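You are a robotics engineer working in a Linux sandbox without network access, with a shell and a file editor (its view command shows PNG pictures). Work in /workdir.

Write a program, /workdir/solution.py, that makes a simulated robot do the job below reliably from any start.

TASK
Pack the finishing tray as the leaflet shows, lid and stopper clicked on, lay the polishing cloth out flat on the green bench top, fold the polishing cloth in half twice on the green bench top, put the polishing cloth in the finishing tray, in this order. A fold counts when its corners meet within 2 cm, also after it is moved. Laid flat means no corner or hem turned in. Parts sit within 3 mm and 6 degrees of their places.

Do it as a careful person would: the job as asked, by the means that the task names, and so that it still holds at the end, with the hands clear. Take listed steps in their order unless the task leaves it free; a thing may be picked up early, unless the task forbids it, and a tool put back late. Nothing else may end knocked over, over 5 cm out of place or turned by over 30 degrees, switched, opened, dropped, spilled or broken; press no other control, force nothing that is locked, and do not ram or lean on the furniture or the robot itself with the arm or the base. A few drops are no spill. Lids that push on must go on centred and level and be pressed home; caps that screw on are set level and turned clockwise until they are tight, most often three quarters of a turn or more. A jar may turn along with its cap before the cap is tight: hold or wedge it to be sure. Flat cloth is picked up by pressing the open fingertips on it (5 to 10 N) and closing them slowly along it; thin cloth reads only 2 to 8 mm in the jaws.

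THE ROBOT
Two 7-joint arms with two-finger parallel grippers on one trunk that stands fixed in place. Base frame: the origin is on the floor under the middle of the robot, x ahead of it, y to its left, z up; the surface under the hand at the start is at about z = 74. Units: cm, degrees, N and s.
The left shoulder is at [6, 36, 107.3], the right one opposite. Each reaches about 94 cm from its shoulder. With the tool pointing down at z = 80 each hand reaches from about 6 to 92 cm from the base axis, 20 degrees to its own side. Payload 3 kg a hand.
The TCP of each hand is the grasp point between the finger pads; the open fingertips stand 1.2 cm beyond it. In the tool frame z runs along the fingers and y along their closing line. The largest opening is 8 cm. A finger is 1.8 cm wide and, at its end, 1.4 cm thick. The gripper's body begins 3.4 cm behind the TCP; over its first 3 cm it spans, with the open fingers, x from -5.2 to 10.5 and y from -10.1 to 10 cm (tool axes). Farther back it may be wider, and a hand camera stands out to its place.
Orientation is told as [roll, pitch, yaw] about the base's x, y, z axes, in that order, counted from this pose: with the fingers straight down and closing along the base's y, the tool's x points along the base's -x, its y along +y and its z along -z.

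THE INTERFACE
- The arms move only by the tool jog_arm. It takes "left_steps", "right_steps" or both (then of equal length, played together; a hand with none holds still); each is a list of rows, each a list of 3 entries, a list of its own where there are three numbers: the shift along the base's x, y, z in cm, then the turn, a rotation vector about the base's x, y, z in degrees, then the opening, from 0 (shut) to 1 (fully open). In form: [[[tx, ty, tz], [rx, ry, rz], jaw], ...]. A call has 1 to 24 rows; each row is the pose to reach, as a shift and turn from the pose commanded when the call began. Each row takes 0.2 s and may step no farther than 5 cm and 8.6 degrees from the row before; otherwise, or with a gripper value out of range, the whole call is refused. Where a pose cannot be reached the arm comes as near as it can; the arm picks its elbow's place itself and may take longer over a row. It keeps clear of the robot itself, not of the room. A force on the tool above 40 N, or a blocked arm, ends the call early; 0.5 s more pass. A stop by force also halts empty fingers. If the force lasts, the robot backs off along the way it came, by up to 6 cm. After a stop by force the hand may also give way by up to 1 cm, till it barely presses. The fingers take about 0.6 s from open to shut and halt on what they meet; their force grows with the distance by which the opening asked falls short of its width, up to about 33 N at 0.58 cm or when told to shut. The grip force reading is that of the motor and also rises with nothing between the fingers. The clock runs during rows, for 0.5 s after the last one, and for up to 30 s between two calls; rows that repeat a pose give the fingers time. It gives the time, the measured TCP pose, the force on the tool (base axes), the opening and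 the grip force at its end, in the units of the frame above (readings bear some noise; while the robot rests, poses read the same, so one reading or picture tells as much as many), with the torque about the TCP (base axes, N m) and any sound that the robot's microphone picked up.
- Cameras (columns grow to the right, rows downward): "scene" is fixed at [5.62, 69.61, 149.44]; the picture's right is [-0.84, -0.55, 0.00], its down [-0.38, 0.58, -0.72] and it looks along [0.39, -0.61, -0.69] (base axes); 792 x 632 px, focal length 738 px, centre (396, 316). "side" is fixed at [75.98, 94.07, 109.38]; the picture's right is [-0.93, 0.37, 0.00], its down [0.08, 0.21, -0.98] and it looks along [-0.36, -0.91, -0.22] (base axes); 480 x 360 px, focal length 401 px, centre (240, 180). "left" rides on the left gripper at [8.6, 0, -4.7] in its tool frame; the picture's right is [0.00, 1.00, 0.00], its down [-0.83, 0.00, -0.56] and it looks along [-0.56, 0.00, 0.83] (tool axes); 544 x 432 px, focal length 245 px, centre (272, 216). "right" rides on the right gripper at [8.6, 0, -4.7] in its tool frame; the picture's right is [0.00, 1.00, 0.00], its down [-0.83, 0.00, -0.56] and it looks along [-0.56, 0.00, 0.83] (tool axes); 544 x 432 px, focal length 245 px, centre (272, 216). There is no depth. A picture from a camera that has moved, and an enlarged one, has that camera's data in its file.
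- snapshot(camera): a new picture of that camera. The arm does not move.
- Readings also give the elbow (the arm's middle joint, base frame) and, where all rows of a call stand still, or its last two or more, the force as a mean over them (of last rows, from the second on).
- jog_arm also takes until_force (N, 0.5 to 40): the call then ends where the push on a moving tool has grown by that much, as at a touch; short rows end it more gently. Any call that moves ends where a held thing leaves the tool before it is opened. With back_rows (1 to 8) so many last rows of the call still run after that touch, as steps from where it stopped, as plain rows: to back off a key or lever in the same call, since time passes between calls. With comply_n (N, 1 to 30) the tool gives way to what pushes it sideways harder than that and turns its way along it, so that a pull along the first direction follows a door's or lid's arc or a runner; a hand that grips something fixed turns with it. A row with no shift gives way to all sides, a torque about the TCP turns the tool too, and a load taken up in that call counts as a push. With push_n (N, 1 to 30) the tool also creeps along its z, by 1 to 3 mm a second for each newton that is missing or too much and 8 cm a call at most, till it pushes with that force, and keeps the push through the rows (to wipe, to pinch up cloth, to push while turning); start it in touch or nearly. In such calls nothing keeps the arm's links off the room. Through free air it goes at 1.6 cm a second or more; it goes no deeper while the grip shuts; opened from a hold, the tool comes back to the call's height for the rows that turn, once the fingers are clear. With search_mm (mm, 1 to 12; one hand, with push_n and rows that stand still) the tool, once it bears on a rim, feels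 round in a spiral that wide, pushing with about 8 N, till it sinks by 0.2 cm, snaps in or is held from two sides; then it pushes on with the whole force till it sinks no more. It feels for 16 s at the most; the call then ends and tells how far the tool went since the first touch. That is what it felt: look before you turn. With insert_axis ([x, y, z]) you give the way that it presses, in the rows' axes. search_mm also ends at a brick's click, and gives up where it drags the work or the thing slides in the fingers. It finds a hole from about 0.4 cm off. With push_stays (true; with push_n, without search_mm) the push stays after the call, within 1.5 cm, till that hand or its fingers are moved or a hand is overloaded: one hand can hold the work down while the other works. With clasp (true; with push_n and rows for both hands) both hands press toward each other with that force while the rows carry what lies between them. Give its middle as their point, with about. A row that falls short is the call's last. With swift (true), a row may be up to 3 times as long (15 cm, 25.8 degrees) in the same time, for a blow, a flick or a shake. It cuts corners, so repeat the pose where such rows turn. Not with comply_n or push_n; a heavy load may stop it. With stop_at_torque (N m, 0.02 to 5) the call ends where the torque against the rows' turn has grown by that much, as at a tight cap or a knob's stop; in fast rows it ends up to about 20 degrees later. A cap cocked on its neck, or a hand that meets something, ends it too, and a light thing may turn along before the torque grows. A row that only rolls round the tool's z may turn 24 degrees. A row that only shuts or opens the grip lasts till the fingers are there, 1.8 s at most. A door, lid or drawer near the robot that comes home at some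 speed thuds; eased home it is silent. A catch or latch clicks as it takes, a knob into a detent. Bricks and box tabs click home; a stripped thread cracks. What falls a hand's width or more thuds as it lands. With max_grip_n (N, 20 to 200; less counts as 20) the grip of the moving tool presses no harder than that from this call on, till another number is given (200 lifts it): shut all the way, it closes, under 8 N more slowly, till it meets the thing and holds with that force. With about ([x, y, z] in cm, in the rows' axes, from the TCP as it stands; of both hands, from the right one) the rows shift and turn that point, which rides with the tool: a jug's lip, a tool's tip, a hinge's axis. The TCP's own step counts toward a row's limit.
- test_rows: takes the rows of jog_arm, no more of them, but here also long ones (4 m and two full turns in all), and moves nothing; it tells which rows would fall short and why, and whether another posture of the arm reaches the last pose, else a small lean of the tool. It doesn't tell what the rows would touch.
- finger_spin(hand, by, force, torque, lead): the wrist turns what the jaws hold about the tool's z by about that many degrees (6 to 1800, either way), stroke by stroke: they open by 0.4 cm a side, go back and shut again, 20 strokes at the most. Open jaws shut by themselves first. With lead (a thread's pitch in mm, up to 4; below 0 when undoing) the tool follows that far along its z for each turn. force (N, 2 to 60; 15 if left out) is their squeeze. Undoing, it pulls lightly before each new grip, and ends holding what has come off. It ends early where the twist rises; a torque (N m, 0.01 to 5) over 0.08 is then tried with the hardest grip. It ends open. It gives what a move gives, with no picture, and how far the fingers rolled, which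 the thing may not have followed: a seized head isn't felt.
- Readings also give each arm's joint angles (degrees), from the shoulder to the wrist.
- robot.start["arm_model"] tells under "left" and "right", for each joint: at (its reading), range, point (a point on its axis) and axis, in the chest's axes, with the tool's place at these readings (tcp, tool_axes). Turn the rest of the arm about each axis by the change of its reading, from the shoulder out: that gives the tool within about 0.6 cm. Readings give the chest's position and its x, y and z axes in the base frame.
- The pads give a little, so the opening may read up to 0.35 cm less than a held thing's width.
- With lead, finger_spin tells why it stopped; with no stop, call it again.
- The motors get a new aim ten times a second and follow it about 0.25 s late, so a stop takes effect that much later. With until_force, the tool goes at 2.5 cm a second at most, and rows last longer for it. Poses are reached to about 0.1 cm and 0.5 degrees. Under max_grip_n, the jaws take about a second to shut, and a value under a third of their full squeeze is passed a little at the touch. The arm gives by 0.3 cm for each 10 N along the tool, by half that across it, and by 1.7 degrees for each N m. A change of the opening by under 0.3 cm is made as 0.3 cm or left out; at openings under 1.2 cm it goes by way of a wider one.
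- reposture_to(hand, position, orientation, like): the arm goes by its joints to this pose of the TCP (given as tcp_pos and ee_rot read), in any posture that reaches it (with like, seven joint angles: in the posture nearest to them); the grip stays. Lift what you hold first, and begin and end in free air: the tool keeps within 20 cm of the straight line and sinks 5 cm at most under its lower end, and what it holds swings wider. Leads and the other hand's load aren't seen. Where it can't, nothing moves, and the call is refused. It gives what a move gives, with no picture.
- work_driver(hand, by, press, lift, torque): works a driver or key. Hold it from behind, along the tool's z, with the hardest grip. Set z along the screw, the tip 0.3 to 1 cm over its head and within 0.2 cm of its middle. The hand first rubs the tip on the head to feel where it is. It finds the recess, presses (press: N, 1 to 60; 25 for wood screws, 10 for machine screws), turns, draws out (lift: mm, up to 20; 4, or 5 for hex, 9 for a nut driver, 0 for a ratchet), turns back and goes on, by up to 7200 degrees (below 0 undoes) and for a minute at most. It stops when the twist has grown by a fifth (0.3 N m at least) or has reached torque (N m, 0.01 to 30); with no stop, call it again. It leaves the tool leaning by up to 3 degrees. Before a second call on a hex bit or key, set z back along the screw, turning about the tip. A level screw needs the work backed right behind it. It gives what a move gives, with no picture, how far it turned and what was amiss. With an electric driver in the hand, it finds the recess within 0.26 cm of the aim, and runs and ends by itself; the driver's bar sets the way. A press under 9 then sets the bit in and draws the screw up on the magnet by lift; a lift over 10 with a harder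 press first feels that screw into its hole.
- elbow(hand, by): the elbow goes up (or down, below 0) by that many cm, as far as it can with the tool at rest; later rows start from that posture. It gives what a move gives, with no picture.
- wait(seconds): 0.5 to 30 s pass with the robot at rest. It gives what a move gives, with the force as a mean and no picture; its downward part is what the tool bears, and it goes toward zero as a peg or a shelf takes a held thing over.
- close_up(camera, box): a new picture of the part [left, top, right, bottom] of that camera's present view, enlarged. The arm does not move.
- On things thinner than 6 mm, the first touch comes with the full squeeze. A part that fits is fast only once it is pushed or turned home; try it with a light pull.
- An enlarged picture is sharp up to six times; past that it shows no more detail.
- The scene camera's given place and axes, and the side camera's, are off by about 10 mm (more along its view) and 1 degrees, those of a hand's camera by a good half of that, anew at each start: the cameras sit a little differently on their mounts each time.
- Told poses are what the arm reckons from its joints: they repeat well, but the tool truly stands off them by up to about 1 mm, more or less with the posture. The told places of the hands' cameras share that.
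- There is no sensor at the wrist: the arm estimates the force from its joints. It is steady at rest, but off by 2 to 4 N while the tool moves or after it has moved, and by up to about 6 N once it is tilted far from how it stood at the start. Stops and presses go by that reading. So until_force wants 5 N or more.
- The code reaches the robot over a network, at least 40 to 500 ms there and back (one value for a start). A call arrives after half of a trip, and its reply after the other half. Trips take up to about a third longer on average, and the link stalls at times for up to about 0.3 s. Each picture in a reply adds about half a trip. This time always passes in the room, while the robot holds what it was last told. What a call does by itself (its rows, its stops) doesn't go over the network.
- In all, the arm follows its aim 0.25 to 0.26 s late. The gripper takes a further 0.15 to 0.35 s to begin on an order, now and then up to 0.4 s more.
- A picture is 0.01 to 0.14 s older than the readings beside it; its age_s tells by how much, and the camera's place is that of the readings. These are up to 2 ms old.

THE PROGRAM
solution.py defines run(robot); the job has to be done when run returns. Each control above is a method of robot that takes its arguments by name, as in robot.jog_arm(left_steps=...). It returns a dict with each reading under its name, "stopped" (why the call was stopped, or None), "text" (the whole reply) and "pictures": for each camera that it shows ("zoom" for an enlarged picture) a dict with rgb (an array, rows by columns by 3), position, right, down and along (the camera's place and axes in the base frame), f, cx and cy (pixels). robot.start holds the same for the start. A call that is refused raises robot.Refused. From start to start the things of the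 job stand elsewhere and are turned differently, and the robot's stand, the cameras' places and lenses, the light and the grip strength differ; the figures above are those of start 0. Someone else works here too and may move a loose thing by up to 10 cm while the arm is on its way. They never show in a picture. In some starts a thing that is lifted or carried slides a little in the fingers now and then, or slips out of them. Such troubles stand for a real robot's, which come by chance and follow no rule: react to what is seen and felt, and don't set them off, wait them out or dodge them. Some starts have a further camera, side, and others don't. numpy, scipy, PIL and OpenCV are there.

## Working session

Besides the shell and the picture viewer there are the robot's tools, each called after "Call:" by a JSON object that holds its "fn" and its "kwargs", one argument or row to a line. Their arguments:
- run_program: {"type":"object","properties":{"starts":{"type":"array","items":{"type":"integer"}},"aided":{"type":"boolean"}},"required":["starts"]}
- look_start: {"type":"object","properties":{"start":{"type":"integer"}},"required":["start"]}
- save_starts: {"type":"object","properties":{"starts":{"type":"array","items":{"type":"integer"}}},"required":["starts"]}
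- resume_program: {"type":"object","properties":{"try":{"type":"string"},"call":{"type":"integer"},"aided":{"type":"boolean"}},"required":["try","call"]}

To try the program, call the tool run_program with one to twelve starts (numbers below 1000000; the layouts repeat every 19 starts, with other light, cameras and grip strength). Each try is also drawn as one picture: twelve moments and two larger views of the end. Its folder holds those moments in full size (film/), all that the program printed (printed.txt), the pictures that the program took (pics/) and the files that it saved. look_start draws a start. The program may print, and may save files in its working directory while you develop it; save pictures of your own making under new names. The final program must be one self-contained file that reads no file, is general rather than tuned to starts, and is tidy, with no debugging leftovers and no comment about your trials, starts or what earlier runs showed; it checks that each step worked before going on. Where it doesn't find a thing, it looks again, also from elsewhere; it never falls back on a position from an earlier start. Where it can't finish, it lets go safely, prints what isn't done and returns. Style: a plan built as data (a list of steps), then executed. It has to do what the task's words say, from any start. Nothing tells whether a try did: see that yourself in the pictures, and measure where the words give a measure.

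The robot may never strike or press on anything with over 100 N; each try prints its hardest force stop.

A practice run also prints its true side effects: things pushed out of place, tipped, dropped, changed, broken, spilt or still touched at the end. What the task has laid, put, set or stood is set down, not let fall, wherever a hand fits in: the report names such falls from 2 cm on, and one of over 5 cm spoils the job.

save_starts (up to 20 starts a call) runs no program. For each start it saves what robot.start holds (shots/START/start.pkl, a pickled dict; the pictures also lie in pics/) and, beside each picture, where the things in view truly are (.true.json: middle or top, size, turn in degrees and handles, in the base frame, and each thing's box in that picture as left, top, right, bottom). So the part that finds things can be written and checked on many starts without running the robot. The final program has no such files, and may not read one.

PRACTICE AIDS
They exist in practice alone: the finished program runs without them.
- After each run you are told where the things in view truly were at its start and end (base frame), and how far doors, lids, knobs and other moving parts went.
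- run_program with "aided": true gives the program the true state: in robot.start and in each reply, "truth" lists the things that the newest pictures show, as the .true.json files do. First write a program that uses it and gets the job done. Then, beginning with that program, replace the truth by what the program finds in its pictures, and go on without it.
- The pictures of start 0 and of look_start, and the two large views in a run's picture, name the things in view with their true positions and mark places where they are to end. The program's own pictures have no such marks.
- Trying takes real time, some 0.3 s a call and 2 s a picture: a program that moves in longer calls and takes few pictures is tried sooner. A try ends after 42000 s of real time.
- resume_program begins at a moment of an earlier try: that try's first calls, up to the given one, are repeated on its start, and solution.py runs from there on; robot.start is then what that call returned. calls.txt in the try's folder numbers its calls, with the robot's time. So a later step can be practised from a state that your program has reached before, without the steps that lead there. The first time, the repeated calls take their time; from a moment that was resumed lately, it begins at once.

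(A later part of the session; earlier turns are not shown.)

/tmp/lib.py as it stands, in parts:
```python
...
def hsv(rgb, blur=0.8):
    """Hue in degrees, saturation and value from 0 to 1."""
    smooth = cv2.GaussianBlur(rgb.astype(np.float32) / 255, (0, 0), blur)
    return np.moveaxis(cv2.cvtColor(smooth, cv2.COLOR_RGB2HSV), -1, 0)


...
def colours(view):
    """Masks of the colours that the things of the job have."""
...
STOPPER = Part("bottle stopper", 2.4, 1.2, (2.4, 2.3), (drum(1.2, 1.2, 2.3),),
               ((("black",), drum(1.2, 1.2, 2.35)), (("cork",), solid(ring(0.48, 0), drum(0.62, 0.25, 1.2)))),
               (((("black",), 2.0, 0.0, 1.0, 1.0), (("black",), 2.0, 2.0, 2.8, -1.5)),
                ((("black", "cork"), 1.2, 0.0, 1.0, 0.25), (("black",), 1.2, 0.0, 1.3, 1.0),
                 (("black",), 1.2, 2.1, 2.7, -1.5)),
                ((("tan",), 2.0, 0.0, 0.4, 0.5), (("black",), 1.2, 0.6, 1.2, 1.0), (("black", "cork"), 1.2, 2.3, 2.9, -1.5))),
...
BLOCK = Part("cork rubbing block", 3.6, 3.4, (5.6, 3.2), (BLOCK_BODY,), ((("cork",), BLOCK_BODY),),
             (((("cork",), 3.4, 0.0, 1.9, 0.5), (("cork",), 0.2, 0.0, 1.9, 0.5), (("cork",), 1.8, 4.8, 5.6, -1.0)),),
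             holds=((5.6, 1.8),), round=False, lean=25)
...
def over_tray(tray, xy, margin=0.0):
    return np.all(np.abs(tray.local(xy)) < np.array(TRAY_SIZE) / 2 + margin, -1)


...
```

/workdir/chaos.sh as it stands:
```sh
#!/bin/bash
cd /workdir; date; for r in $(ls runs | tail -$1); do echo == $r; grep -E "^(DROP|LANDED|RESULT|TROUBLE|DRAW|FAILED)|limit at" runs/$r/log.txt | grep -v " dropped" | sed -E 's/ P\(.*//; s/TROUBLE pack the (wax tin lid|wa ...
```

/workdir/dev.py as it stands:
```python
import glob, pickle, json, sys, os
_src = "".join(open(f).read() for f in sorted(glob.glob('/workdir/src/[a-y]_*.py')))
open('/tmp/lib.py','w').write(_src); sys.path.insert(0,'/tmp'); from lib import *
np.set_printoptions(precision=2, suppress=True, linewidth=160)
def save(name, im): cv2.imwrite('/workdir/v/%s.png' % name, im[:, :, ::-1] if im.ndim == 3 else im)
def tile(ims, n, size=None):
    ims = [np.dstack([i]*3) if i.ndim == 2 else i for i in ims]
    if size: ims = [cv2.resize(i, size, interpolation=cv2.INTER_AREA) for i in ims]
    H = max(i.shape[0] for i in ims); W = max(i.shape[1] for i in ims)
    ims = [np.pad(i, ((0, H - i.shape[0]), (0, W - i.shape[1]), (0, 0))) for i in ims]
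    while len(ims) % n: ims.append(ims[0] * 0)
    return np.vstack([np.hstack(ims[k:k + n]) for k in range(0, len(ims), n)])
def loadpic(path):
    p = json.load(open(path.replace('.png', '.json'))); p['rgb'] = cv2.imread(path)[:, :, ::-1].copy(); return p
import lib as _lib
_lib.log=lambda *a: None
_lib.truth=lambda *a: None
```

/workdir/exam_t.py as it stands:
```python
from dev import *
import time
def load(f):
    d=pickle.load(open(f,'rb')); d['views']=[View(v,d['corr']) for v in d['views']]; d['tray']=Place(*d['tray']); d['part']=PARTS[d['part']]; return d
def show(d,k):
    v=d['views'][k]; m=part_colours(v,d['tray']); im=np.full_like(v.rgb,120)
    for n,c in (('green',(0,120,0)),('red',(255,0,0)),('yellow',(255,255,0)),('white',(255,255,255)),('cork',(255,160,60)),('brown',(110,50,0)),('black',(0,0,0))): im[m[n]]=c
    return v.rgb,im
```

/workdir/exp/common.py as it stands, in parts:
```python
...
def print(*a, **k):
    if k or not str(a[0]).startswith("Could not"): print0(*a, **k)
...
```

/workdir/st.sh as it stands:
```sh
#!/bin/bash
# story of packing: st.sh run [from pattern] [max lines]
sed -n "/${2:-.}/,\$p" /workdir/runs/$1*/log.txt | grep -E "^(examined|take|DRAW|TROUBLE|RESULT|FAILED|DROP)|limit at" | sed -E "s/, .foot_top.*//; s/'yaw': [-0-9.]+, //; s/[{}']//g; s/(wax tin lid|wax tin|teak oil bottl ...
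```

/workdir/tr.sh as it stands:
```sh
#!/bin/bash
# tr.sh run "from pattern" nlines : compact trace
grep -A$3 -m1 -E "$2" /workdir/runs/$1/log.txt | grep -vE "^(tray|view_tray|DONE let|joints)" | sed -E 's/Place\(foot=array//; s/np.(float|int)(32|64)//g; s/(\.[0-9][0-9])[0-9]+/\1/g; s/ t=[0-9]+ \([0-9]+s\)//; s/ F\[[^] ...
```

Call:
{"fn": "run_program", "kwargs": {
  "starts": [20,22,24,25,29,31,33,35],
  "aided": true
}}

```text
start 20: the program ran to its end; ended at 853 s after 417 calls; force stops 0; side effects: none; picture: runs/190_start20/film.png
truly, at the start (base frame, cm): wax tin middle [41.3, 23.8, 76.0], turned 84.0 degrees; teak oil bottle middle [25.4, 25.8, 78.1], turned 57.0 degrees; cork rubbing block middle [39.0, -2.0, 75.8], turned -123.0 degrees; wax tin lid middle [26.8, 16.2, 74.6], turned -153.0 degrees; bottle stopper middle [43.8, 13.6, 75.2], turned -78.0 degrees; polishing cloth middle [61.5, 20.0, 76.1], its own corners [[58.6, 26.5, 74.1], [51.3, 20.2, 74.1], [69.9, 16.6, 74.1], [68.8, 29.0, 74.4]], 24% lying open; green bench top top [53.5, -10.0, 74.0], turned -90.0 degrees; finishing tray top [38.5, -43.0, 74.6], turned -90.0 degrees; leaflet middle [69.6, -12.4, 87.3], turned -93.0 degrees; finishing tray middle [42.0, -43.0, 75.4], turned -90.0 degrees
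truly, at the end (base frame, cm): wax tin middle [53.5, -35.8, 77.2], turned 39.0 degrees; teak oil bottle middle [53.8, -43.7, 79.3], turned 13.0 degrees; cork rubbing block middle [53.7, -51.2, 77.7], turned -89.0 degrees; wax tin lid middle [53.5, -35.8, 79.0], turned 136.0 degrees; bottle stopper middle [53.8, -43.7, 83.4], turned -132.0 degrees; polishing cloth middle [61.5, 20.0, 76.1], its own corners [[58.6, 26.5, 74.1], [51.3, 20.2, 74.1], [69.9, 16.6, 74.1], [68.8, 29.0, 74.4]], 24% lying open; green bench top top [53.5, -10.0, 74.0], turned -90.0 degrees; finishing tray top [38.9, -43.5, 74.6], turned -89.0 degrees; finishing tray middle [42.4, -43.5, 75.4], turned -89.0 degrees; lid middle [41.0, 87.5, 115.8], turned 0.0 degrees; water bottle middle [41.0, 87.5, 105.4], turned 0.0 degrees; double groove rail middle [51.0, -75.5, 75.1], turned 0.0 degrees; double groove rail middle [44.0, -75.5, 75.1], turned 0.0 degrees; box of wood screws middle [24.0, 87.5, 97.4], turned 0.0 degrees; single groove rail middle [37.0, -75.5, 75.1], turned 0.0 degrees; leaflet middle [72.4, -83.0, 87.3], turned -90.0 degrees
['ok', 'ok', 'ok', 'ok', 'FAIL']

start 22: the program ran to its end; ended at 1255 s after 610 calls; force stops 0; side effects: none; picture: runs/190_start22/film.png
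truly, at the start (base frame, cm): wax tin middle [41.2, 6.1, 76.0], turned 160.0 degrees; teak oil bottle middle [45.6, 40.6, 78.1], turned 82.0 degrees; cork rubbing block middle [51.9, 17.8, 75.8], turned -124.0 degrees; wax tin lid middle [42.4, 29.3, 74.6], turned 56.0 degrees; bottle stopper middle [53.4, 28.2, 75.2], turned 14.0 degrees; polishing cloth middle [76.8, 24.9, 76.0], its own corners [[70.1, 29.3, 74.1], [67.7, 19.9, 74.3], [84.4, 24.3, 74.2], [84.1, 32.9, 74.7]], 23% lying open; green bench top top [63.5, -5.0, 74.0], turned -90.0 degrees; finishing tray top [48.5, -38.0, 74.6], turned -90.0 degrees; leaflet middle [79.2, -12.7, 87.3], turned -92.0 degrees
truly, at the end (base frame, cm): wax tin middle [63.1, -31.1, 77.2], turned 34.0 degrees; teak oil bottle middle [63.1, -38.7, 79.3], turned 32.0 degrees; cork rubbing block middle [62.8, -46.2, 77.0], turned 88.0 degrees; wax tin lid middle [63.1, -31.1, 79.0], turned 5.0 degrees; bottle stopper middle [63.1, -38.7, 83.4], turned -33.0 degrees; polishing cloth middle [76.8, 24.9, 76.0], its own corners [[70.1, 29.3, 74.1], [67.7, 19.9, 74.3], [84.4, 24.3, 74.2], [84.1, 32.9, 74.7]], 23% lying open; green bench top top [63.5, -5.0, 74.0], turned -90.0 degrees; finishing tray top [48.3, -38.2, 74.6], turned -91.0 degrees; finishing tray middle [51.8, -38.3, 75.4], turned -91.0 degrees; double groove rail middle [61.0, -70.5, 75.1], turned 0.0 degrees; lid middle [51.0, 92.5, 115.8], turned 0.0 degrees; double groove rail middle [54.0, -70.5, 75.1], turned 0.0 degrees; water bottle middle [51.0, 92.5, 105.4], turned 0.0 degrees; single groove rail middle [47.0, -70.5, 75.1], turned 0.0 degrees; box of wood screws middle [34.0, 92.5, 97.4], turned 0.0 degrees; leaflet middle [79.3, -12.8, 87.3],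 turned -92.0 degrees
['ok', 'ok', 'ok', 'ok', 'ok']

start 24: the program ran to its end; ended at 1433 s after 712 calls; force stops 0; side effects: none; picture: runs/190_start24/film.png
truly, at the start (base frame, cm): wax tin middle [39.2, 30.2, 76.0], turned 126.0 degrees; teak oil bottle middle [44.2, 38.5, 78.1], turned -37.0 degrees; cork rubbing block middle [60.6, 13.8, 75.8], turned -179.0 degrees; wax tin lid middle [46.0, 6.1, 74.6], turned 65.0 degrees; bottle stopper middle [51.8, 19.8, 75.2], turned -143.0 degrees; polishing cloth middle [70.0, 27.8, 75.9], its own corners [[64.5, 33.4, 74.1], [60.4, 22.6, 74.3], [79.7, 29.7, 74.1], [71.3, 38.3, 74.1]], 23% lying open; green bench top top [63.5, -5.0, 74.0], turned -90.0 degrees; finishing tray top [48.5, -38.0, 74.6], turned -90.0 degrees; leaflet middle [79.3, -15.7, 87.3], turned -88.0 degrees; finishing tray middle [52.0, -38.0, 75.4], turned -90.0 degrees
truly, at the end (base frame, cm): wax tin middle [63.1, -30.5, 77.2], turned 101.0 degrees; teak oil bottle middle [63.3, -38.3, 79.3], turned 148.0 degrees; cork rubbing block middle [63.1, -45.7, 77.0], turned 90.0 degrees; wax tin lid middle [66.0, -23.7, 76.0], turned 2.0 degrees; bottle stopper middle [63.3, -38.3, 83.4], turned -136.0 degrees; polishing cloth middle [70.0, 27.8, 75.9], its own corners [[64.5, 33.4, 74.1], [60.4, 22.6, 74.3], [79.7, 29.7, 74.1], [71.3, 38.3, 74.1]], 23% lying open; green bench top top [63.5, -5.0, 74.0], turned -90.0 degrees; finishing tray top [48.5, -38.0, 74.6], turned -90.0 degrees; finishing tray middle [52.0, -38.0, 75.4], turned -90.0 degrees; double groove rail middle [61.0, -70.5, 75.1], turned 0.0 degrees; double groove rail middle [54.0, -70.5, 75.1], turned 0.0 degrees; water bottle middle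 [51.0, 92.5, 105.4], turned 0.0 degrees; leaflet middle [79.3, -15.7, 87.3], turned -88.0 degrees; single groove rail middle [47.0, -70.5, 75.1], turned 0.0 degrees; leaflet middle [82.4, -78.0, 87.3], turned -90.0 degrees; single groove rail middle [40.0, -70.5, 75.1], turned 0.0 degrees
['ok', 'FAIL', 'ok', 'ok', 'ok']

start 25: the program ran to its end; ended at 1105 s after 579 calls; force stops 0; side effects: none; picture: runs/190_start25/film.png
truly, at the start (base frame, cm): wax tin middle [42.0, 30.2, 76.0], turned -71.0 degrees; teak oil bottle middle [41.4, 37.8, 78.1], turned 163.0 degrees; cork rubbing block middle [36.2, 15.8, 75.8], turned 59.0 degrees; wax tin lid middle [27.3, 20.9, 74.6], turned -173.0 degrees; bottle stopper middle [34.4, -0.7, 75.2], turned -55.0 degrees; polishing cloth middle [62.4, 24.0, 75.8], its own corners [[57.7, 31.0, 74.1], [51.3, 23.1, 76.1], [71.3, 23.6, 74.1], [70.9, 31.0, 74.1]], 27% lying open; green bench top top [53.5, -5.0, 74.0], turned -90.0 degrees; finishing tray top [38.5, -38.0, 74.6], turned -90.0 degrees; leaflet middle [70.4, -11.2, 87.3], turned -85.0 degrees; finishing tray middle [42.0, -38.0, 75.4], turned -90.0 degrees
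truly, at the end (base frame, cm): wax tin middle [53.3, -30.4, 77.2], turned -106.0 degrees; teak oil bottle middle [53.1, -38.2, 79.3], turned -120.0 degrees; cork rubbing block middle [53.1, -45.6, 77.0], turned 90.0 degrees; wax tin lid middle [53.3, -30.4, 79.0], turned 52.0 degrees; bottle stopper middle [83.5, -41.8, 75.2], turned -74.0 degrees; polishing cloth middle [62.4, 24.0, 75.8], its own corners [[57.7, 31.0, 74.1], [51.3, 23.1, 76.1], [71.3, 23.6, 74.1], [70.9, 31.0, 74.1]], 27% lying open; green bench top top [53.5, -5.0, 74.0], turned -90.0 degrees; finishing tray top [38.5, -38.0, 74.6], turned -90.0 degrees; finishing tray middle [42.0, -38.0, 75.4], turned -90.0 degrees; double groove rail middle [51.0, -70.5, 75.1], turned 0.0 degrees; water bottle middle [41.0, 92.5, 105.4], turned 0.0 degrees; double groove rail middle [44.0, -70.5, 75.1], turned 0.0 degrees; single groove rail middle [37.0, -70.5, 75.1], turned 0.0 degrees; box of wood screws middle [24.0, 92.5, 97.4], turned 0.0 degrees; leaflet middle [72.4, -78.0, 87.3], turned -90.0 degrees; leaflet middle [70.4, -11.2, 87.3], turned -85.0 degrees
['ok', 'ok', 'ok', 'FAIL', 'ok']

start 29: the program ran to its end; ended at 657 s after 368 calls; force stops 0; side effects: none; picture: runs/190_start29/film.png
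truly, at the start (base frame, cm): wax tin middle [36.2, 40.7, 76.0], turned 96.0 degrees; teak oil bottle middle [27.4, 34.9, 78.1], turned 171.0 degrees; cork rubbing block middle [33.9, 2.5, 75.8], turned 162.0 degrees; wax tin lid middle [37.2, 13.6, 74.6], turned -70.0 degrees; bottle stopper middle [27.2, 15.5, 75.2], turned 50.0 degrees; polishing cloth middle [64.7, 24.9, 76.0], its own corners [[59.7, 30.5, 74.1], [53.0, 23.3, 74.5], [71.5, 25.0, 74.1], [72.9, 33.8, 74.1]], 25% lying open; green bench top top [53.5, -5.0, 74.0], turned -90.0 degrees; finishing tray top [38.5, -38.0, 74.6], turned -90.0 degrees; leaflet middle [72.4, -13.3, 87.3], turned -92.0 degrees; finishing tray middle [42.0, -38.0, 75.4], turned -90.0 degrees
truly, at the end (base frame, cm): wax tin middle [53.5, -30.3, 77.2], turned 55.0 degrees; teak oil bottle middle [11.5, -16.5, 6.4], turned 16.0 degrees; cork rubbing block middle [53.3, -45.6, 77.0], turned -90.0 degrees; wax tin lid middle [53.5, -30.3, 79.0], turned 95.0 degrees; bottle stopper middle [27.2, 15.5, 75.2], turned 50.0 degrees; polishing cloth middle [64.7, 24.9, 76.0], its own corners [[59.7, 30.5, 74.1], [53.0, 23.3, 74.5], [71.5, 25.0, 74.1], [72.9, 33.8, 74.1]], 25% lying open; green bench top top [53.5, -5.0, 74.0], turned -90.0 degrees; finishing tray top [38.8, -37.9, 74.6], turned -90.0 degrees; finishing tray middle [42.3, -37.9, 75.4], turned -90.0 degrees; double groove rail middle [51.0, -70.5, 75.1], turned 0.0 degrees; double groove rail middle [44.0, -70.5, 75.1], turned 0.0 degrees; box of wood screws middle [24.0, 92.5, 97.4], turned 0.0 degrees; leaflet middle [72.4, -13.3, 87.3], turned -92.0 degrees; leaflet middle [72.4, -78.0, 87.3], turned -90.0 degrees; single groove rail middle [30.0, -70.5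, 75.1], turned 0.0 degrees
['ok', 'ok', 'FAIL', '-', 'ok']

start 31: the program ran to its end; ended at 955 s after 520 calls; force stops 0; side effects: none; picture: runs/190_start31/film.png
truly, at the start (base frame, cm): wax tin middle [32.9, -5.3, 76.0], turned 95.0 degrees; teak oil bottle middle [32.7, 13.3, 78.1], turned -168.0 degrees; cork rubbing block middle [24.9, 10.2, 75.8], turned -106.0 degrees; wax tin lid middle [21.8, -0.5, 74.6], turned -54.0 degrees; bottle stopper middle [25.7, 18.1, 75.2], turned 164.0 degrees; polishing cloth middle [59.1, 15.1, 75.9], its own corners [[54.6, 22.0, 74.1], [48.0, 15.9, 74.6], [68.3, 10.0, 74.1], [66.8, 23.0, 74.1]], 24% lying open; green bench top top [48.5, -15.0, 74.0], turned -90.0 degrees; finishing tray top [33.5, -48.0, 74.6], turned -90.0 degrees; leaflet middle [67.1, -21.7, 87.3], turned -91.0 degrees; finishing tray middle [37.0, -48.0, 75.4], turned -90.0 degrees
truly, at the end (base frame, cm): wax tin middle [48.1, -40.4, 77.2], turned 55.0 degrees; teak oil bottle middle [48.1, -48.4, 79.3], turned 15.0 degrees; cork rubbing block middle [48.2, -55.8, 77.0], turned 90.0 degrees; wax tin lid middle [48.1, -40.4, 79.0], turned -119.0 degrees; bottle stopper middle [48.1, -48.4, 83.4], turned -116.0 degrees; polishing cloth middle [59.1, 15.1, 75.9], its own corners [[54.6, 22.0, 74.1], [48.0, 15.9, 74.6], [68.3, 10.0, 74.1], [66.8, 23.0, 74.1]], 24% lying open; green bench top top [48.5, -15.0, 74.0], turned -90.0 degrees; finishing tray top [33.5, -48.0, 74.6], turned -90.0 degrees; water bottle middle [36.0, 82.5, 105.4], turned 0.0 degrees; finishing tray middle [37.0, -48.0, 75.4], turned -90.0 degrees; box of wood screws middle [19.0, 82.5, 97.4], turned 0.0 degrees; double groove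 rail middle [46.0, -80.5, 75.1], turned 0.0 degrees; double groove rail middle [39.0, -80.5, 75.1], turned 0.0 degrees; leaflet middle [67.4, -88.0, 87.3], turned -90.0 degrees; leaflet middle [67.1, -21.7, 87.3], turned -91.0 degrees
['ok', 'ok', 'ok', 'ok', 'ok']

start 33: the program ran to its end; ended at 908 s after 549 calls; force stops 0; side effects: none; picture: runs/190_start33/film.png
truly, at the start (base frame, cm): wax tin middle [45.1, 26.6, 76.0], turned 66.0 degrees; teak oil bottle middle [44.7, 0.8, 78.1], turned -115.0 degrees; cork rubbing block middle [47.2, 14.4, 75.8], turned -6.0 degrees; wax tin lid middle [64.7, 3.3, 74.6], turned -106.0 degrees; bottle stopper middle [54.8, 17.4, 75.2], turned 38.0 degrees; polishing cloth middle [71.0, 27.2, 76.1], its own corners [[65.1, 31.7, 74.1], [60.6, 22.1, 74.1], [81.2, 25.7, 74.3], [74.6, 36.9, 74.1]], 23% lying open; green bench top top [68.5, -10.0, 74.0], turned -90.0 degrees; finishing tray top [53.5, -43.0, 74.6], turned -90.0 degrees; finishing tray middle [57.0, -43.0, 75.4], turned -90.0 degrees; leaflet middle [87.3, -27.1, 87.3], turned -92.0 degrees
truly, at the end (base frame, cm): wax tin middle [68.0, -35.5, 77.2], turned -56.0 degrees; teak oil bottle middle [68.1, -43.3, 79.3], turned -137.0 degrees; cork rubbing block middle [49.6, -39.9, 76.4], turned -133.0 degrees; wax tin lid middle [68.0, -35.5, 79.0], turned -136.0 degrees; bottle stopper middle [68.1, -43.3, 83.4], turned 102.0 degrees; polishing cloth middle [71.0, 27.2, 76.1], its own corners [[65.1, 31.7, 74.1], [60.6, 22.1, 74.1], [81.2, 25.7, 74.3], [74.6, 36.9, 74.1]], 23% lying open; green bench top top [68.5, -10.0, 74.0], turned -90.0 degrees; finishing tray top [53.4, -43.0, 74.6], turned -90.0 degrees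; finishing tray middle [56.9, -43.0, 75.4], turned -90.0 degrees
['ok', 'ok', 'ok', 'ok', 'FAIL']

start 35: the program ran to its end; ended at 865 s after 403 calls; force stops 0; side effects: none; picture: runs/190_start35/film.png
truly, at the start (base frame, cm): wax tin middle [41.6, 20.6, 76.0], turned 119.0 degrees; teak oil bottle middle [51.8, 2.2, 78.1], turned -103.0 degrees; cork rubbing block middle [45.7, -1.2, 75.8], turned -177.0 degrees; wax tin lid middle [29.9, 21.5, 74.6], turned -63.0 degrees; bottle stopper middle [39.3, 5.8, 75.2], turned -41.0 degrees; polishing cloth middle [68.3, 22.1, 76.0], its own corners [[62.3, 25.0, 74.1], [61.0, 17.2, 76.3], [74.5, 25.9, 74.1], [72.0, 32.5, 74.1]], 24% lying open; green bench top top [58.5, -10.0, 74.0], turned -90.0 degrees; finishing tray top [43.5, -43.0, 74.6], turned -90.0 degrees; leaflet middle [75.5, -19.2, 87.3], turned -94.0 degrees; finishing tray middle [47.0, -43.0, 75.4], turned -90.0 degrees
truly, at the end (base frame, cm): wax tin middle [58.2, -35.6, 77.2], turned 43.0 degrees; teak oil bottle middle [58.1, -43.5, 79.3], turned 173.0 degrees; cork rubbing block middle [58.1, -50.9, 77.0], turned -90.0 degrees; wax tin lid middle [58.2, -35.6, 79.0], turned -63.0 degrees; bottle stopper middle [58.1, -43.5, 83.4], turned -45.0 degrees; polishing cloth middle [68.3, 22.1, 76.0], its own corners [[62.3, 25.0, 74.1], [61.0, 17.2, 76.3], [74.5, 25.9, 74.1], [72.0, 32.5, 74.1]], 24% lying open; green bench top top [58.5, -10.0, 74.0], turned -90.0 degrees; finishing tray top [43.4, -43.1, 74.6], turned -90.0 degrees; finishing tray middle [46.9, -43.1, 75.4], turned -90.0 degrees; single groove rail middle [42.0, -75.5, 75.1], turned 0.0 degrees; leaflet middle [75.5, -19.2, 87.3],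 turned -94.0 degrees; leaflet middle [77.4, -83.0, 87.3], turned -90.0 degrees; single groove rail middle [35.0, -75.5, 75.1], turned 0.0 degrees
['ok', 'ok', 'ok', 'ok', 'ok']
```

```bash
cd /workdir && ./chaos.sh 8
```

```text
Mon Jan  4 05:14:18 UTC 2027
== 190_start20
DROP tin #51; [ 8.6 17.1] z 2.0 tilt 0;ok 76
 lid #126; [12.2 19.7] z 0.6 tilt 0;ok 74
 bottle #202; [11.4 -0.3] z 5.3 tilt 0;ok 29
 stopper #230; [ 0.7 15.6] z 1.2 tilt 90;ok 61
 block #293; [11.2 -7.1] z 4.4 tilt 35;DRAW block;DRAW block; ! no hand can get at the block;DRAW block; ! no hand can get at the block; ! no hand can get at the block;RESULT block FAIL 143 [11.2 -8.1] z 3.7 tilt 32;
== 190_start22
 ! the tin slid in the fingers
 tin #69; [11.2  8.5] z 4.1 tilt 27;ok 47
 lid #98; [13.6 12.2] z 2.3 tilt 40;DRAW lid; ! the right hand cannot reach [ 65. -22.  82.];TROUBLE let go the right hand cannot reach [48. -4. 77.];ok 182
 bottle #292; [-0.5  1.1] z 4.7 tilt 0;ok 70
 stopper #375; [5.  1.2] z 1.6 tilt 60;DRAW stopper;DRAW stopper;ok 155
 block #506; [-3.2 -2.9] z 2.4 tilt 180;ok 121;
== 190_start24
DROP tin #51; [14.1 18.5] z 2.0 tilt 0;ok 57
 lid #108; [13.7 12.2] z 2.3 tilt 38;DRAW lid;DRAW lid;DRAW lid;DRAW lid;DRAW lid;DRAW lid;DRAW lid;DRAW lid;DRAW lid; ! the lid could not be picked up; ! dev limit; ! dev limit;RESULT lid FAIL 228 [14.1 14.4] z 2.0 tilt 29; ! the bottle left the fingers
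 bottle #426; [11.4 -0.3] z 5.3 tilt 0;ok 118; ! the stopper left the fingers
 stopper #506; [0.1 2.1] z 1.6 tilt 60;ok 140
 block #606; [-0.8 -4.1] z 2.4 tilt 0;ok 135;
== 190_start25
DROP tin #51; [10.1 16.9] z 2.0 tilt 0;ok 57
 lid #109; [10.7 18.5] z 0.7 tilt 180;ok 79
 bottle #202; [0.9 2.4] z 2.5 tilt 90; ! the bottle could not be stood up;ok 215
 stopper #402; [41.5 -3.7] z 1.2 tilt 90; ! dev limit; ! dev limit; ! dev limit;RESULT stopper FAIL 128 [41.4 -3.7] z 1.2 tilt 90
 block #533; [-3.1  7.5] z 2.4 tilt 0;ok 66;
== 190_start29
DROP tin #84; [11.3  8.1] z 4.0 tilt 24;ok 62
 lid #112; [ 5.9 18.5] z 0.7 tilt 180; ! the lid slid in the fingers;ok 91; ! the bottle left the fingers; ! the bottle is not in sight; ! the bottle is not in sight; ! the bottle is not in sight;RESULT bottle FAIL 100 [-30.9  21. ] z -67.6 tilt 90
 block #304; [-2.9  7.4] z 3.4 tilt 27;ok 82;
== 190_start31
DROP tin #52; [11.1  7.7] z 3.2 tilt 0;ok 29
 lid #78; [14.7 17.2] z 0.6 tilt 0;ok 61
 bottle #141; [ 3.  19.4] z 1.9 tilt 90;ok 70
 stopper #210; [12.  13.3] z 1.2 tilt 180; ! the stopper slid in the fingers;ok 223
 block #447; [1.2 6.1] z 2.6 tilt 90;ok 103;
== 190_start33
DROP tin #52; [11.6 16. ] z 2.0 tilt 0;ok 62
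 lid #110; [15.1 20.5] z 0.6 tilt 0;ok 61
 bottle #173; [3.7 2.2] z 4.7 tilt 0;ok 57
 stopper #230; [-1.4 12.9] z 1.2 tilt 0;ok 83
 block #313; [11.  -8.9] z 4.5 tilt 45; ! the block left the fingers; ! the block left the fingers;DRAW block; ! dev limit;RESULT block FAIL 254 [-7.3  3.2] z 2.4 tilt 0;
== 190_start35
DROP tin #52; [10.6 10.4] z 4.8 tilt 0;ok 71
 lid #122; [ 5.7 10.1] z 3.4 tilt 0;ok 74; ! the bottle slid in the fingers
 bottle #213; [-2.7  4.4] z 4.7 tilt 0;ok 75
 stopper #270; [-0.5  3.7] z 1.8 tilt 0;ok 61
 block #331; [ 0.3 -2.7] z 2.4 tilt 0;ok 89;
```

```bash
cd /workdir && ./st.sh 190_start20 "DROP cork" 5; echo; ./st.sh 190_start22 "DROP wax tin lid" 8; echo; ./st.sh 190_start25 "DROP teak" 22; echo; ./st.sh 190_start33 "DROP cork" 22; echo; ./st.sh 190_start31 "DROP bottle" 18; echo;  ./tr.sh 190_start29 "^take teak" 9
```

```text
DROP #293
TROUBLE pack the dropped
examined y105 t90 s90 0.69) 0.69 0.71 [53.0, -50.1, 78.3], tilt: 33
DRAW y105 t90 s90 0.69) [-0.97 -0.26 0. ] right 1.0
examined y90 t75 s0 0.75) 0.70 0.75 [53.2, -50.7, 77.7], tilt: 28

DROP #98
TROUBLE pack the dropped
examined y60 t15 s0 0.91) 0.81 0.91 [65.6, -25.9, 76.3], tilt: 40
DRAW y60 t15 s0 0.91) [0. 1. 0.] right 0.9241053621457908
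examined y180 t180 s0 0.95) 0.95 0.93 [66.1, -19.7, 74.6], tilt: 180
take right -35 [ 0.35 -0.24 -0.91] 5.8 180 3 13.3
examined y0 t180 s0 0.95) 0.95 0.93 [66.1, -19.7, 74.6], tilt: 180
take left -213 [ 0.54 -0.35 -0.77] 5.8 180 3 15.0

DROP #202
TROUBLE pack the dropped
examined y180 t90 s0 0.88) 0.88 0.87 [42.9, -35.6, 76.5], tilt: 90
take right 1 [ 0.17 0. -0.98] 3.7 90 2 4.5
examined y300 t90 s0 0.71) 0.71 0.70 [46.3, -8.0, 75.8], tilt: 90
take left -61 [ 0. 0. -1.] 3.7 90 2 4.6
examined y300 t90 s0 0.70) 0.70 0.70 [46.3, -8.1, 75.8], tilt: 90
take left -60 [ 0. 0. -1.] 3.7 90 2 4.6
examined y300 t90 s0 0.69) 0.69 0.69 [46.3, -8.1, 75.8], tilt: 90
take left -60 [ 0. 0. -1.] 3.7 90 2 4.6
examined y300 t90 s0 0.67) 0.67 0.67 [46.2, -8.0, 75.8], tilt: 90
take left -60 [ 0. 0. -1.] 3.7 90 2 4.6
examined y300 t90 s0 0.71) 0.71 0.71 [46.2, -8.0, 75.8], tilt: 90
take right -60 [-0.32 0.56 -0.77] 2.0 0 1 4.7
TROUBLE pack the the could not be stood up
take right 25 [ 0. 0. -1.] 3.7 0 0 -1.8
RESULT ok 215 [11. -0.2] z 5.3 tilt 0
take right 31 [ 0. 0. -1.] 2.4 0 0 -1.1
DROP #402
TROUBLE pack the dropped
examined y0 t90 s0 0.33) 0.33 0.35 [83.5, -41.8, 75.2], tilt: 90
examined y45 t90 s0 0.28) 0.28 0.30 [83.5, -41.8, 75.2], tilt: 90

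DROP #313
TROUBLE pack the dropped
examined y75 t90 s0 0.61) 0.61 0.62 [68.1, -52.0, 78.5], tilt: 41
examined y75 t90 s0 0.60) 0.60 0.62 [68.1, -52.0, 78.5], tilt: 41
examined y75 t90 s0 0.61) 0.61 0.62 [68.1, -52.0, 78.5], tilt: 41
examined y75 t90 s0 0.61) 0.61 0.62 [68.1, -52.0, 78.5], tilt: 41
take right -90 [ 0. 0.64 -0.77] 5.600000000000001 90 2 12.3
TROUBLE pack the the left the fingers
examined y90 t90 s0 0.71) 0.71 0.72 [58.1, -41.1, 76.6], tilt: 90
take right 0 [ 0. 0. -1.] 3.6000000000000028 90 2 4.3
examined y15 t90 s0 0.91) 0.91 0.91 [48.0, -4.0, 76.0], tilt: 90
take right 20 [-0.61 -0.22 -0.77] 5.599999999999999 25 1 1.6
examined y165 t90 s0 0.91) 0.91 0.91 [51.9, -5.4, 76.0], tilt: 90
take left -23 [ 0.16 -0.07 -0.98] 5.600000000000001 25 1 0.6
examined y160 t0 s0 0.92) 0.92 0.92 [47.0, -3.6, 75.8], tilt: 0
take right -21 [ 0. 0. -1.] 5.6 0 0 -2.0
TROUBLE pack the the left the fingers
examined y45 t90 s0 0.60) 0.60 0.61 [46.3, -38.0, 76.4], tilt: 0
DRAW y45 t90 s0 0.60) [ 0.87 -0.5 0. ] right 1.0
TROUBLE pack the dev limit
RESULT FAIL 254 [-7.3 3.2] z 2.4 tilt 0

DROP #210
TROUBLE pack the dropped
examined y0 t180 s0 0.64) 0.64 0.64 [49.0, -34.7, 75.2], tilt: 180
take right -78 [ 0.09 -0.41 -0.91] 2.4 180 3 14.4
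examined y0 t180 s0 0.66) 0.66 0.66 [49.0, -34.7, 75.2], tilt: 180
take right 102 [ 0.13 -0.63 -0.77] 2.4 180 3 15.7
examined y0 t180 s0 0.66) 0.66 0.64 [49.0, -34.7, 75.2], tilt: 180
take right 72 [-0.08 -0.25 -0.97] 2.4 180 3 17.0
examined y0 t180 s0 0.65) 0.65 0.65 [49.0, -34.7, 75.2], tilt: 180
take right -78 [ 0.09 -0.41 -0.91] 2.4 180 3 18.4
examined y0 t180 s0 0.66) 0.66 0.66 [49.0, -34.7, 75.2], tilt: 180
take right 102 [ 0.13 -0.63 -0.77] 2.4 180 3 19.6
examined y0 t180 s0 0.73) 0.73 0.71 [40.4, -4.0, 75.2], tilt: 180
take left -39 [ 0. 0. -1.] 2.4 180 1 1.9
TROUBLE pack the the slid in the fingers
examined y0 t0 s0 0.84) 0.84 0.84 [40.7, -3.9, 75.2], tilt: 0
take right 33 [ 0. 0. -1.] 2.4 0 0 -1.2
examined y225 t90 s0 0.75) 0.75 0.76 [44.9, -0.7, 75.2], tilt: 90

take teak oil bottle right 43 [ 0. 0. -1.] 3.7 0 0 3.9
#196 r [27.28, 34.86, 84.81] [0, 0, 43] w5.70 head pan, tilt: [-3.1, 53.3]
again 0.36 [-0.02 0.01 0. ] 0.85
#198 r [27.36, 34.91, 79.19] [0, 0, 43] w5.70 head pan, tilt: [-3.1, 53.3]
#199 r [27.36, 34.93, 79.21] [0, 0, 43] w3.43 head pan, tilt: [-3.1, 53.3]
inhand taken teak oil bottle [-0.05 -0.05 -0. ] tilt 0 w 3.43
#201 r [46.68, 7.55, 80.57] [0, 0, 25] w3.43 head pan, tilt: [-3.1, 53.3]
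#202 r [58.67, -22.47, 83.26] [0, 0, 7] w0.00 stopped in row 16 right hand: the held thing left the tool; the commanded head pan, tilt: [-3.1, 53.3]
TROUBLE pack the teak oil bottle the teak oil bottle left the fingers
```

```bash
cd /workdir && cat > t.py <<'E'
from exam_t import *
ims=[]; seen=set()
for f in sorted(glob.glob('runs/190_*/exam_*.pkl')):
    d=load(f); t=d['truth']
    ok=d['part'] is BLOCK and over_tray(d['tray'],t['centre']) or t['centre'][0]>80
    key=(f[:16],d['part'],t['centre'][2]>77.5)
    if ok and key not in seen and np.linalg.norm(d['ground'][:2]-t['centre'][:2])<4:
        seen.add(key); ims+=[im[46:386,102:442] for im in show(d,0)]; print(f[5:],len(d['views']),end='; ')
save('a',tile(ims,6,(250,250)))
E
python3 t.py
```

```text
190_start20/exam_05.pkl 3; 190_start22/exam_12.pkl 3; 190_start24/exam_17.pkl 3; 190_start25/exam_18.pkl 3; 190_start29/exam_03.pkl 3; 190_start31/exam_11.pkl 3; 190_start33/exam_06.pkl 3; 190_start33/exam_10.pkl 3; 190_start35/exam_05.pkl 3; 
```

View /workdir/v/a.png

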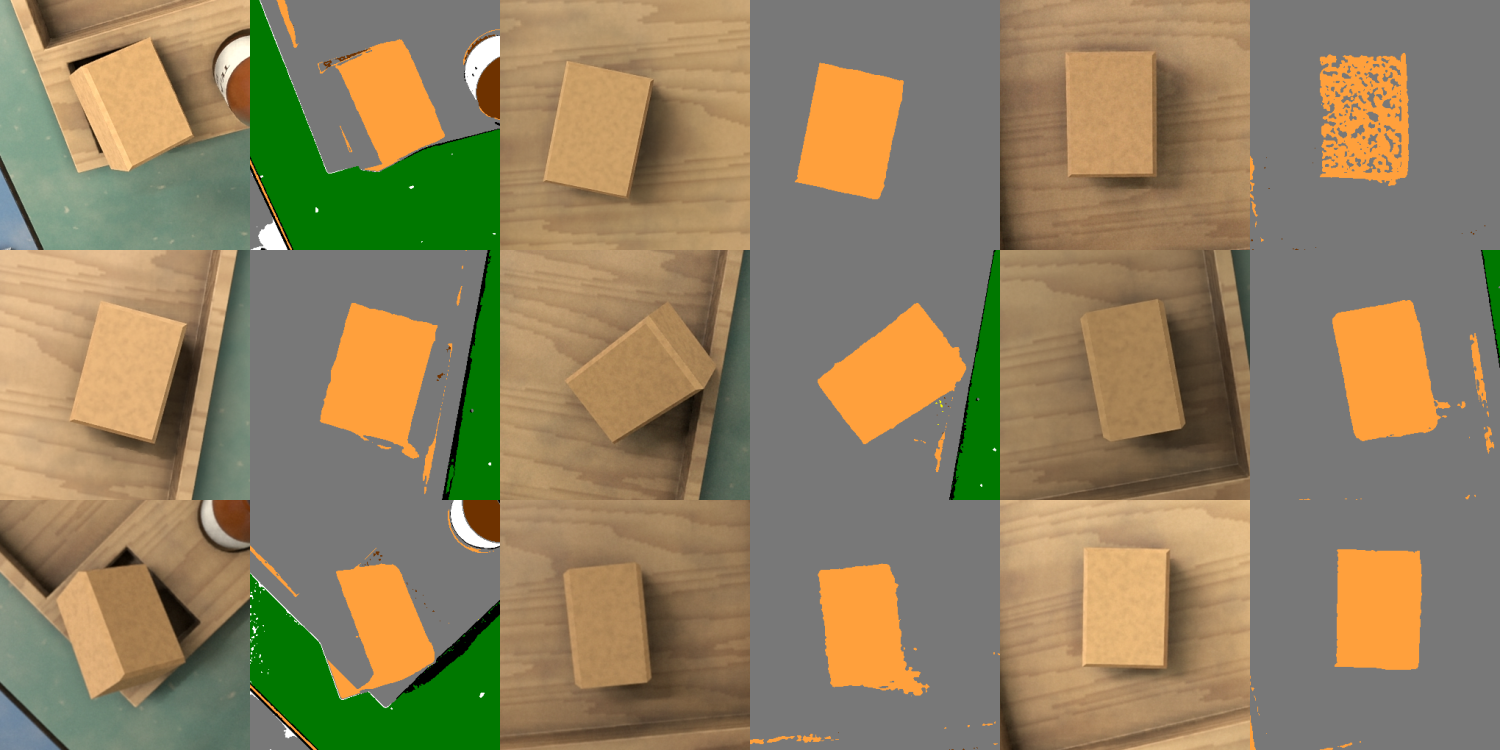

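```bash
cd /workdir && cat > t.py <<'E'
from exam_t import *
ims=[]
for s in '20/05 24/17 33/06 33/10'.split():
    d=load('runs/190_start%s.pkl'%s.replace('/','/exam_'))
    for v in d['views']:
        h,s_,val=hsv(v.rgb,3.0); m=colours(v)['tan']; base=np.percentile(s_[m],40)
        ims.append((np.clip((s_-base+.02)/.12,0,1)*255*m).astype(np.uint8)[46:386,102:442])
save('a',tile(ims,6,(220,220)))
d=load(sorted(f for f in glob.glob('runs/190_start25/exam_*') if load(f)['part'] is STOPPER)[0]); print(len(d['views']),d['ground'])
save('b',tile([im for k in range(len(d['views'])) for im in show(d,k)],6,(240,190)))
save('a',tile([cv2.imread('v/a.png')[:,:,::-1],cv2.imread('v/b.png')[:,:,::-1]],1)[:630])
E
python3 t.py
```

```text
3 [ 56.   -27.25  76.8 ]
```

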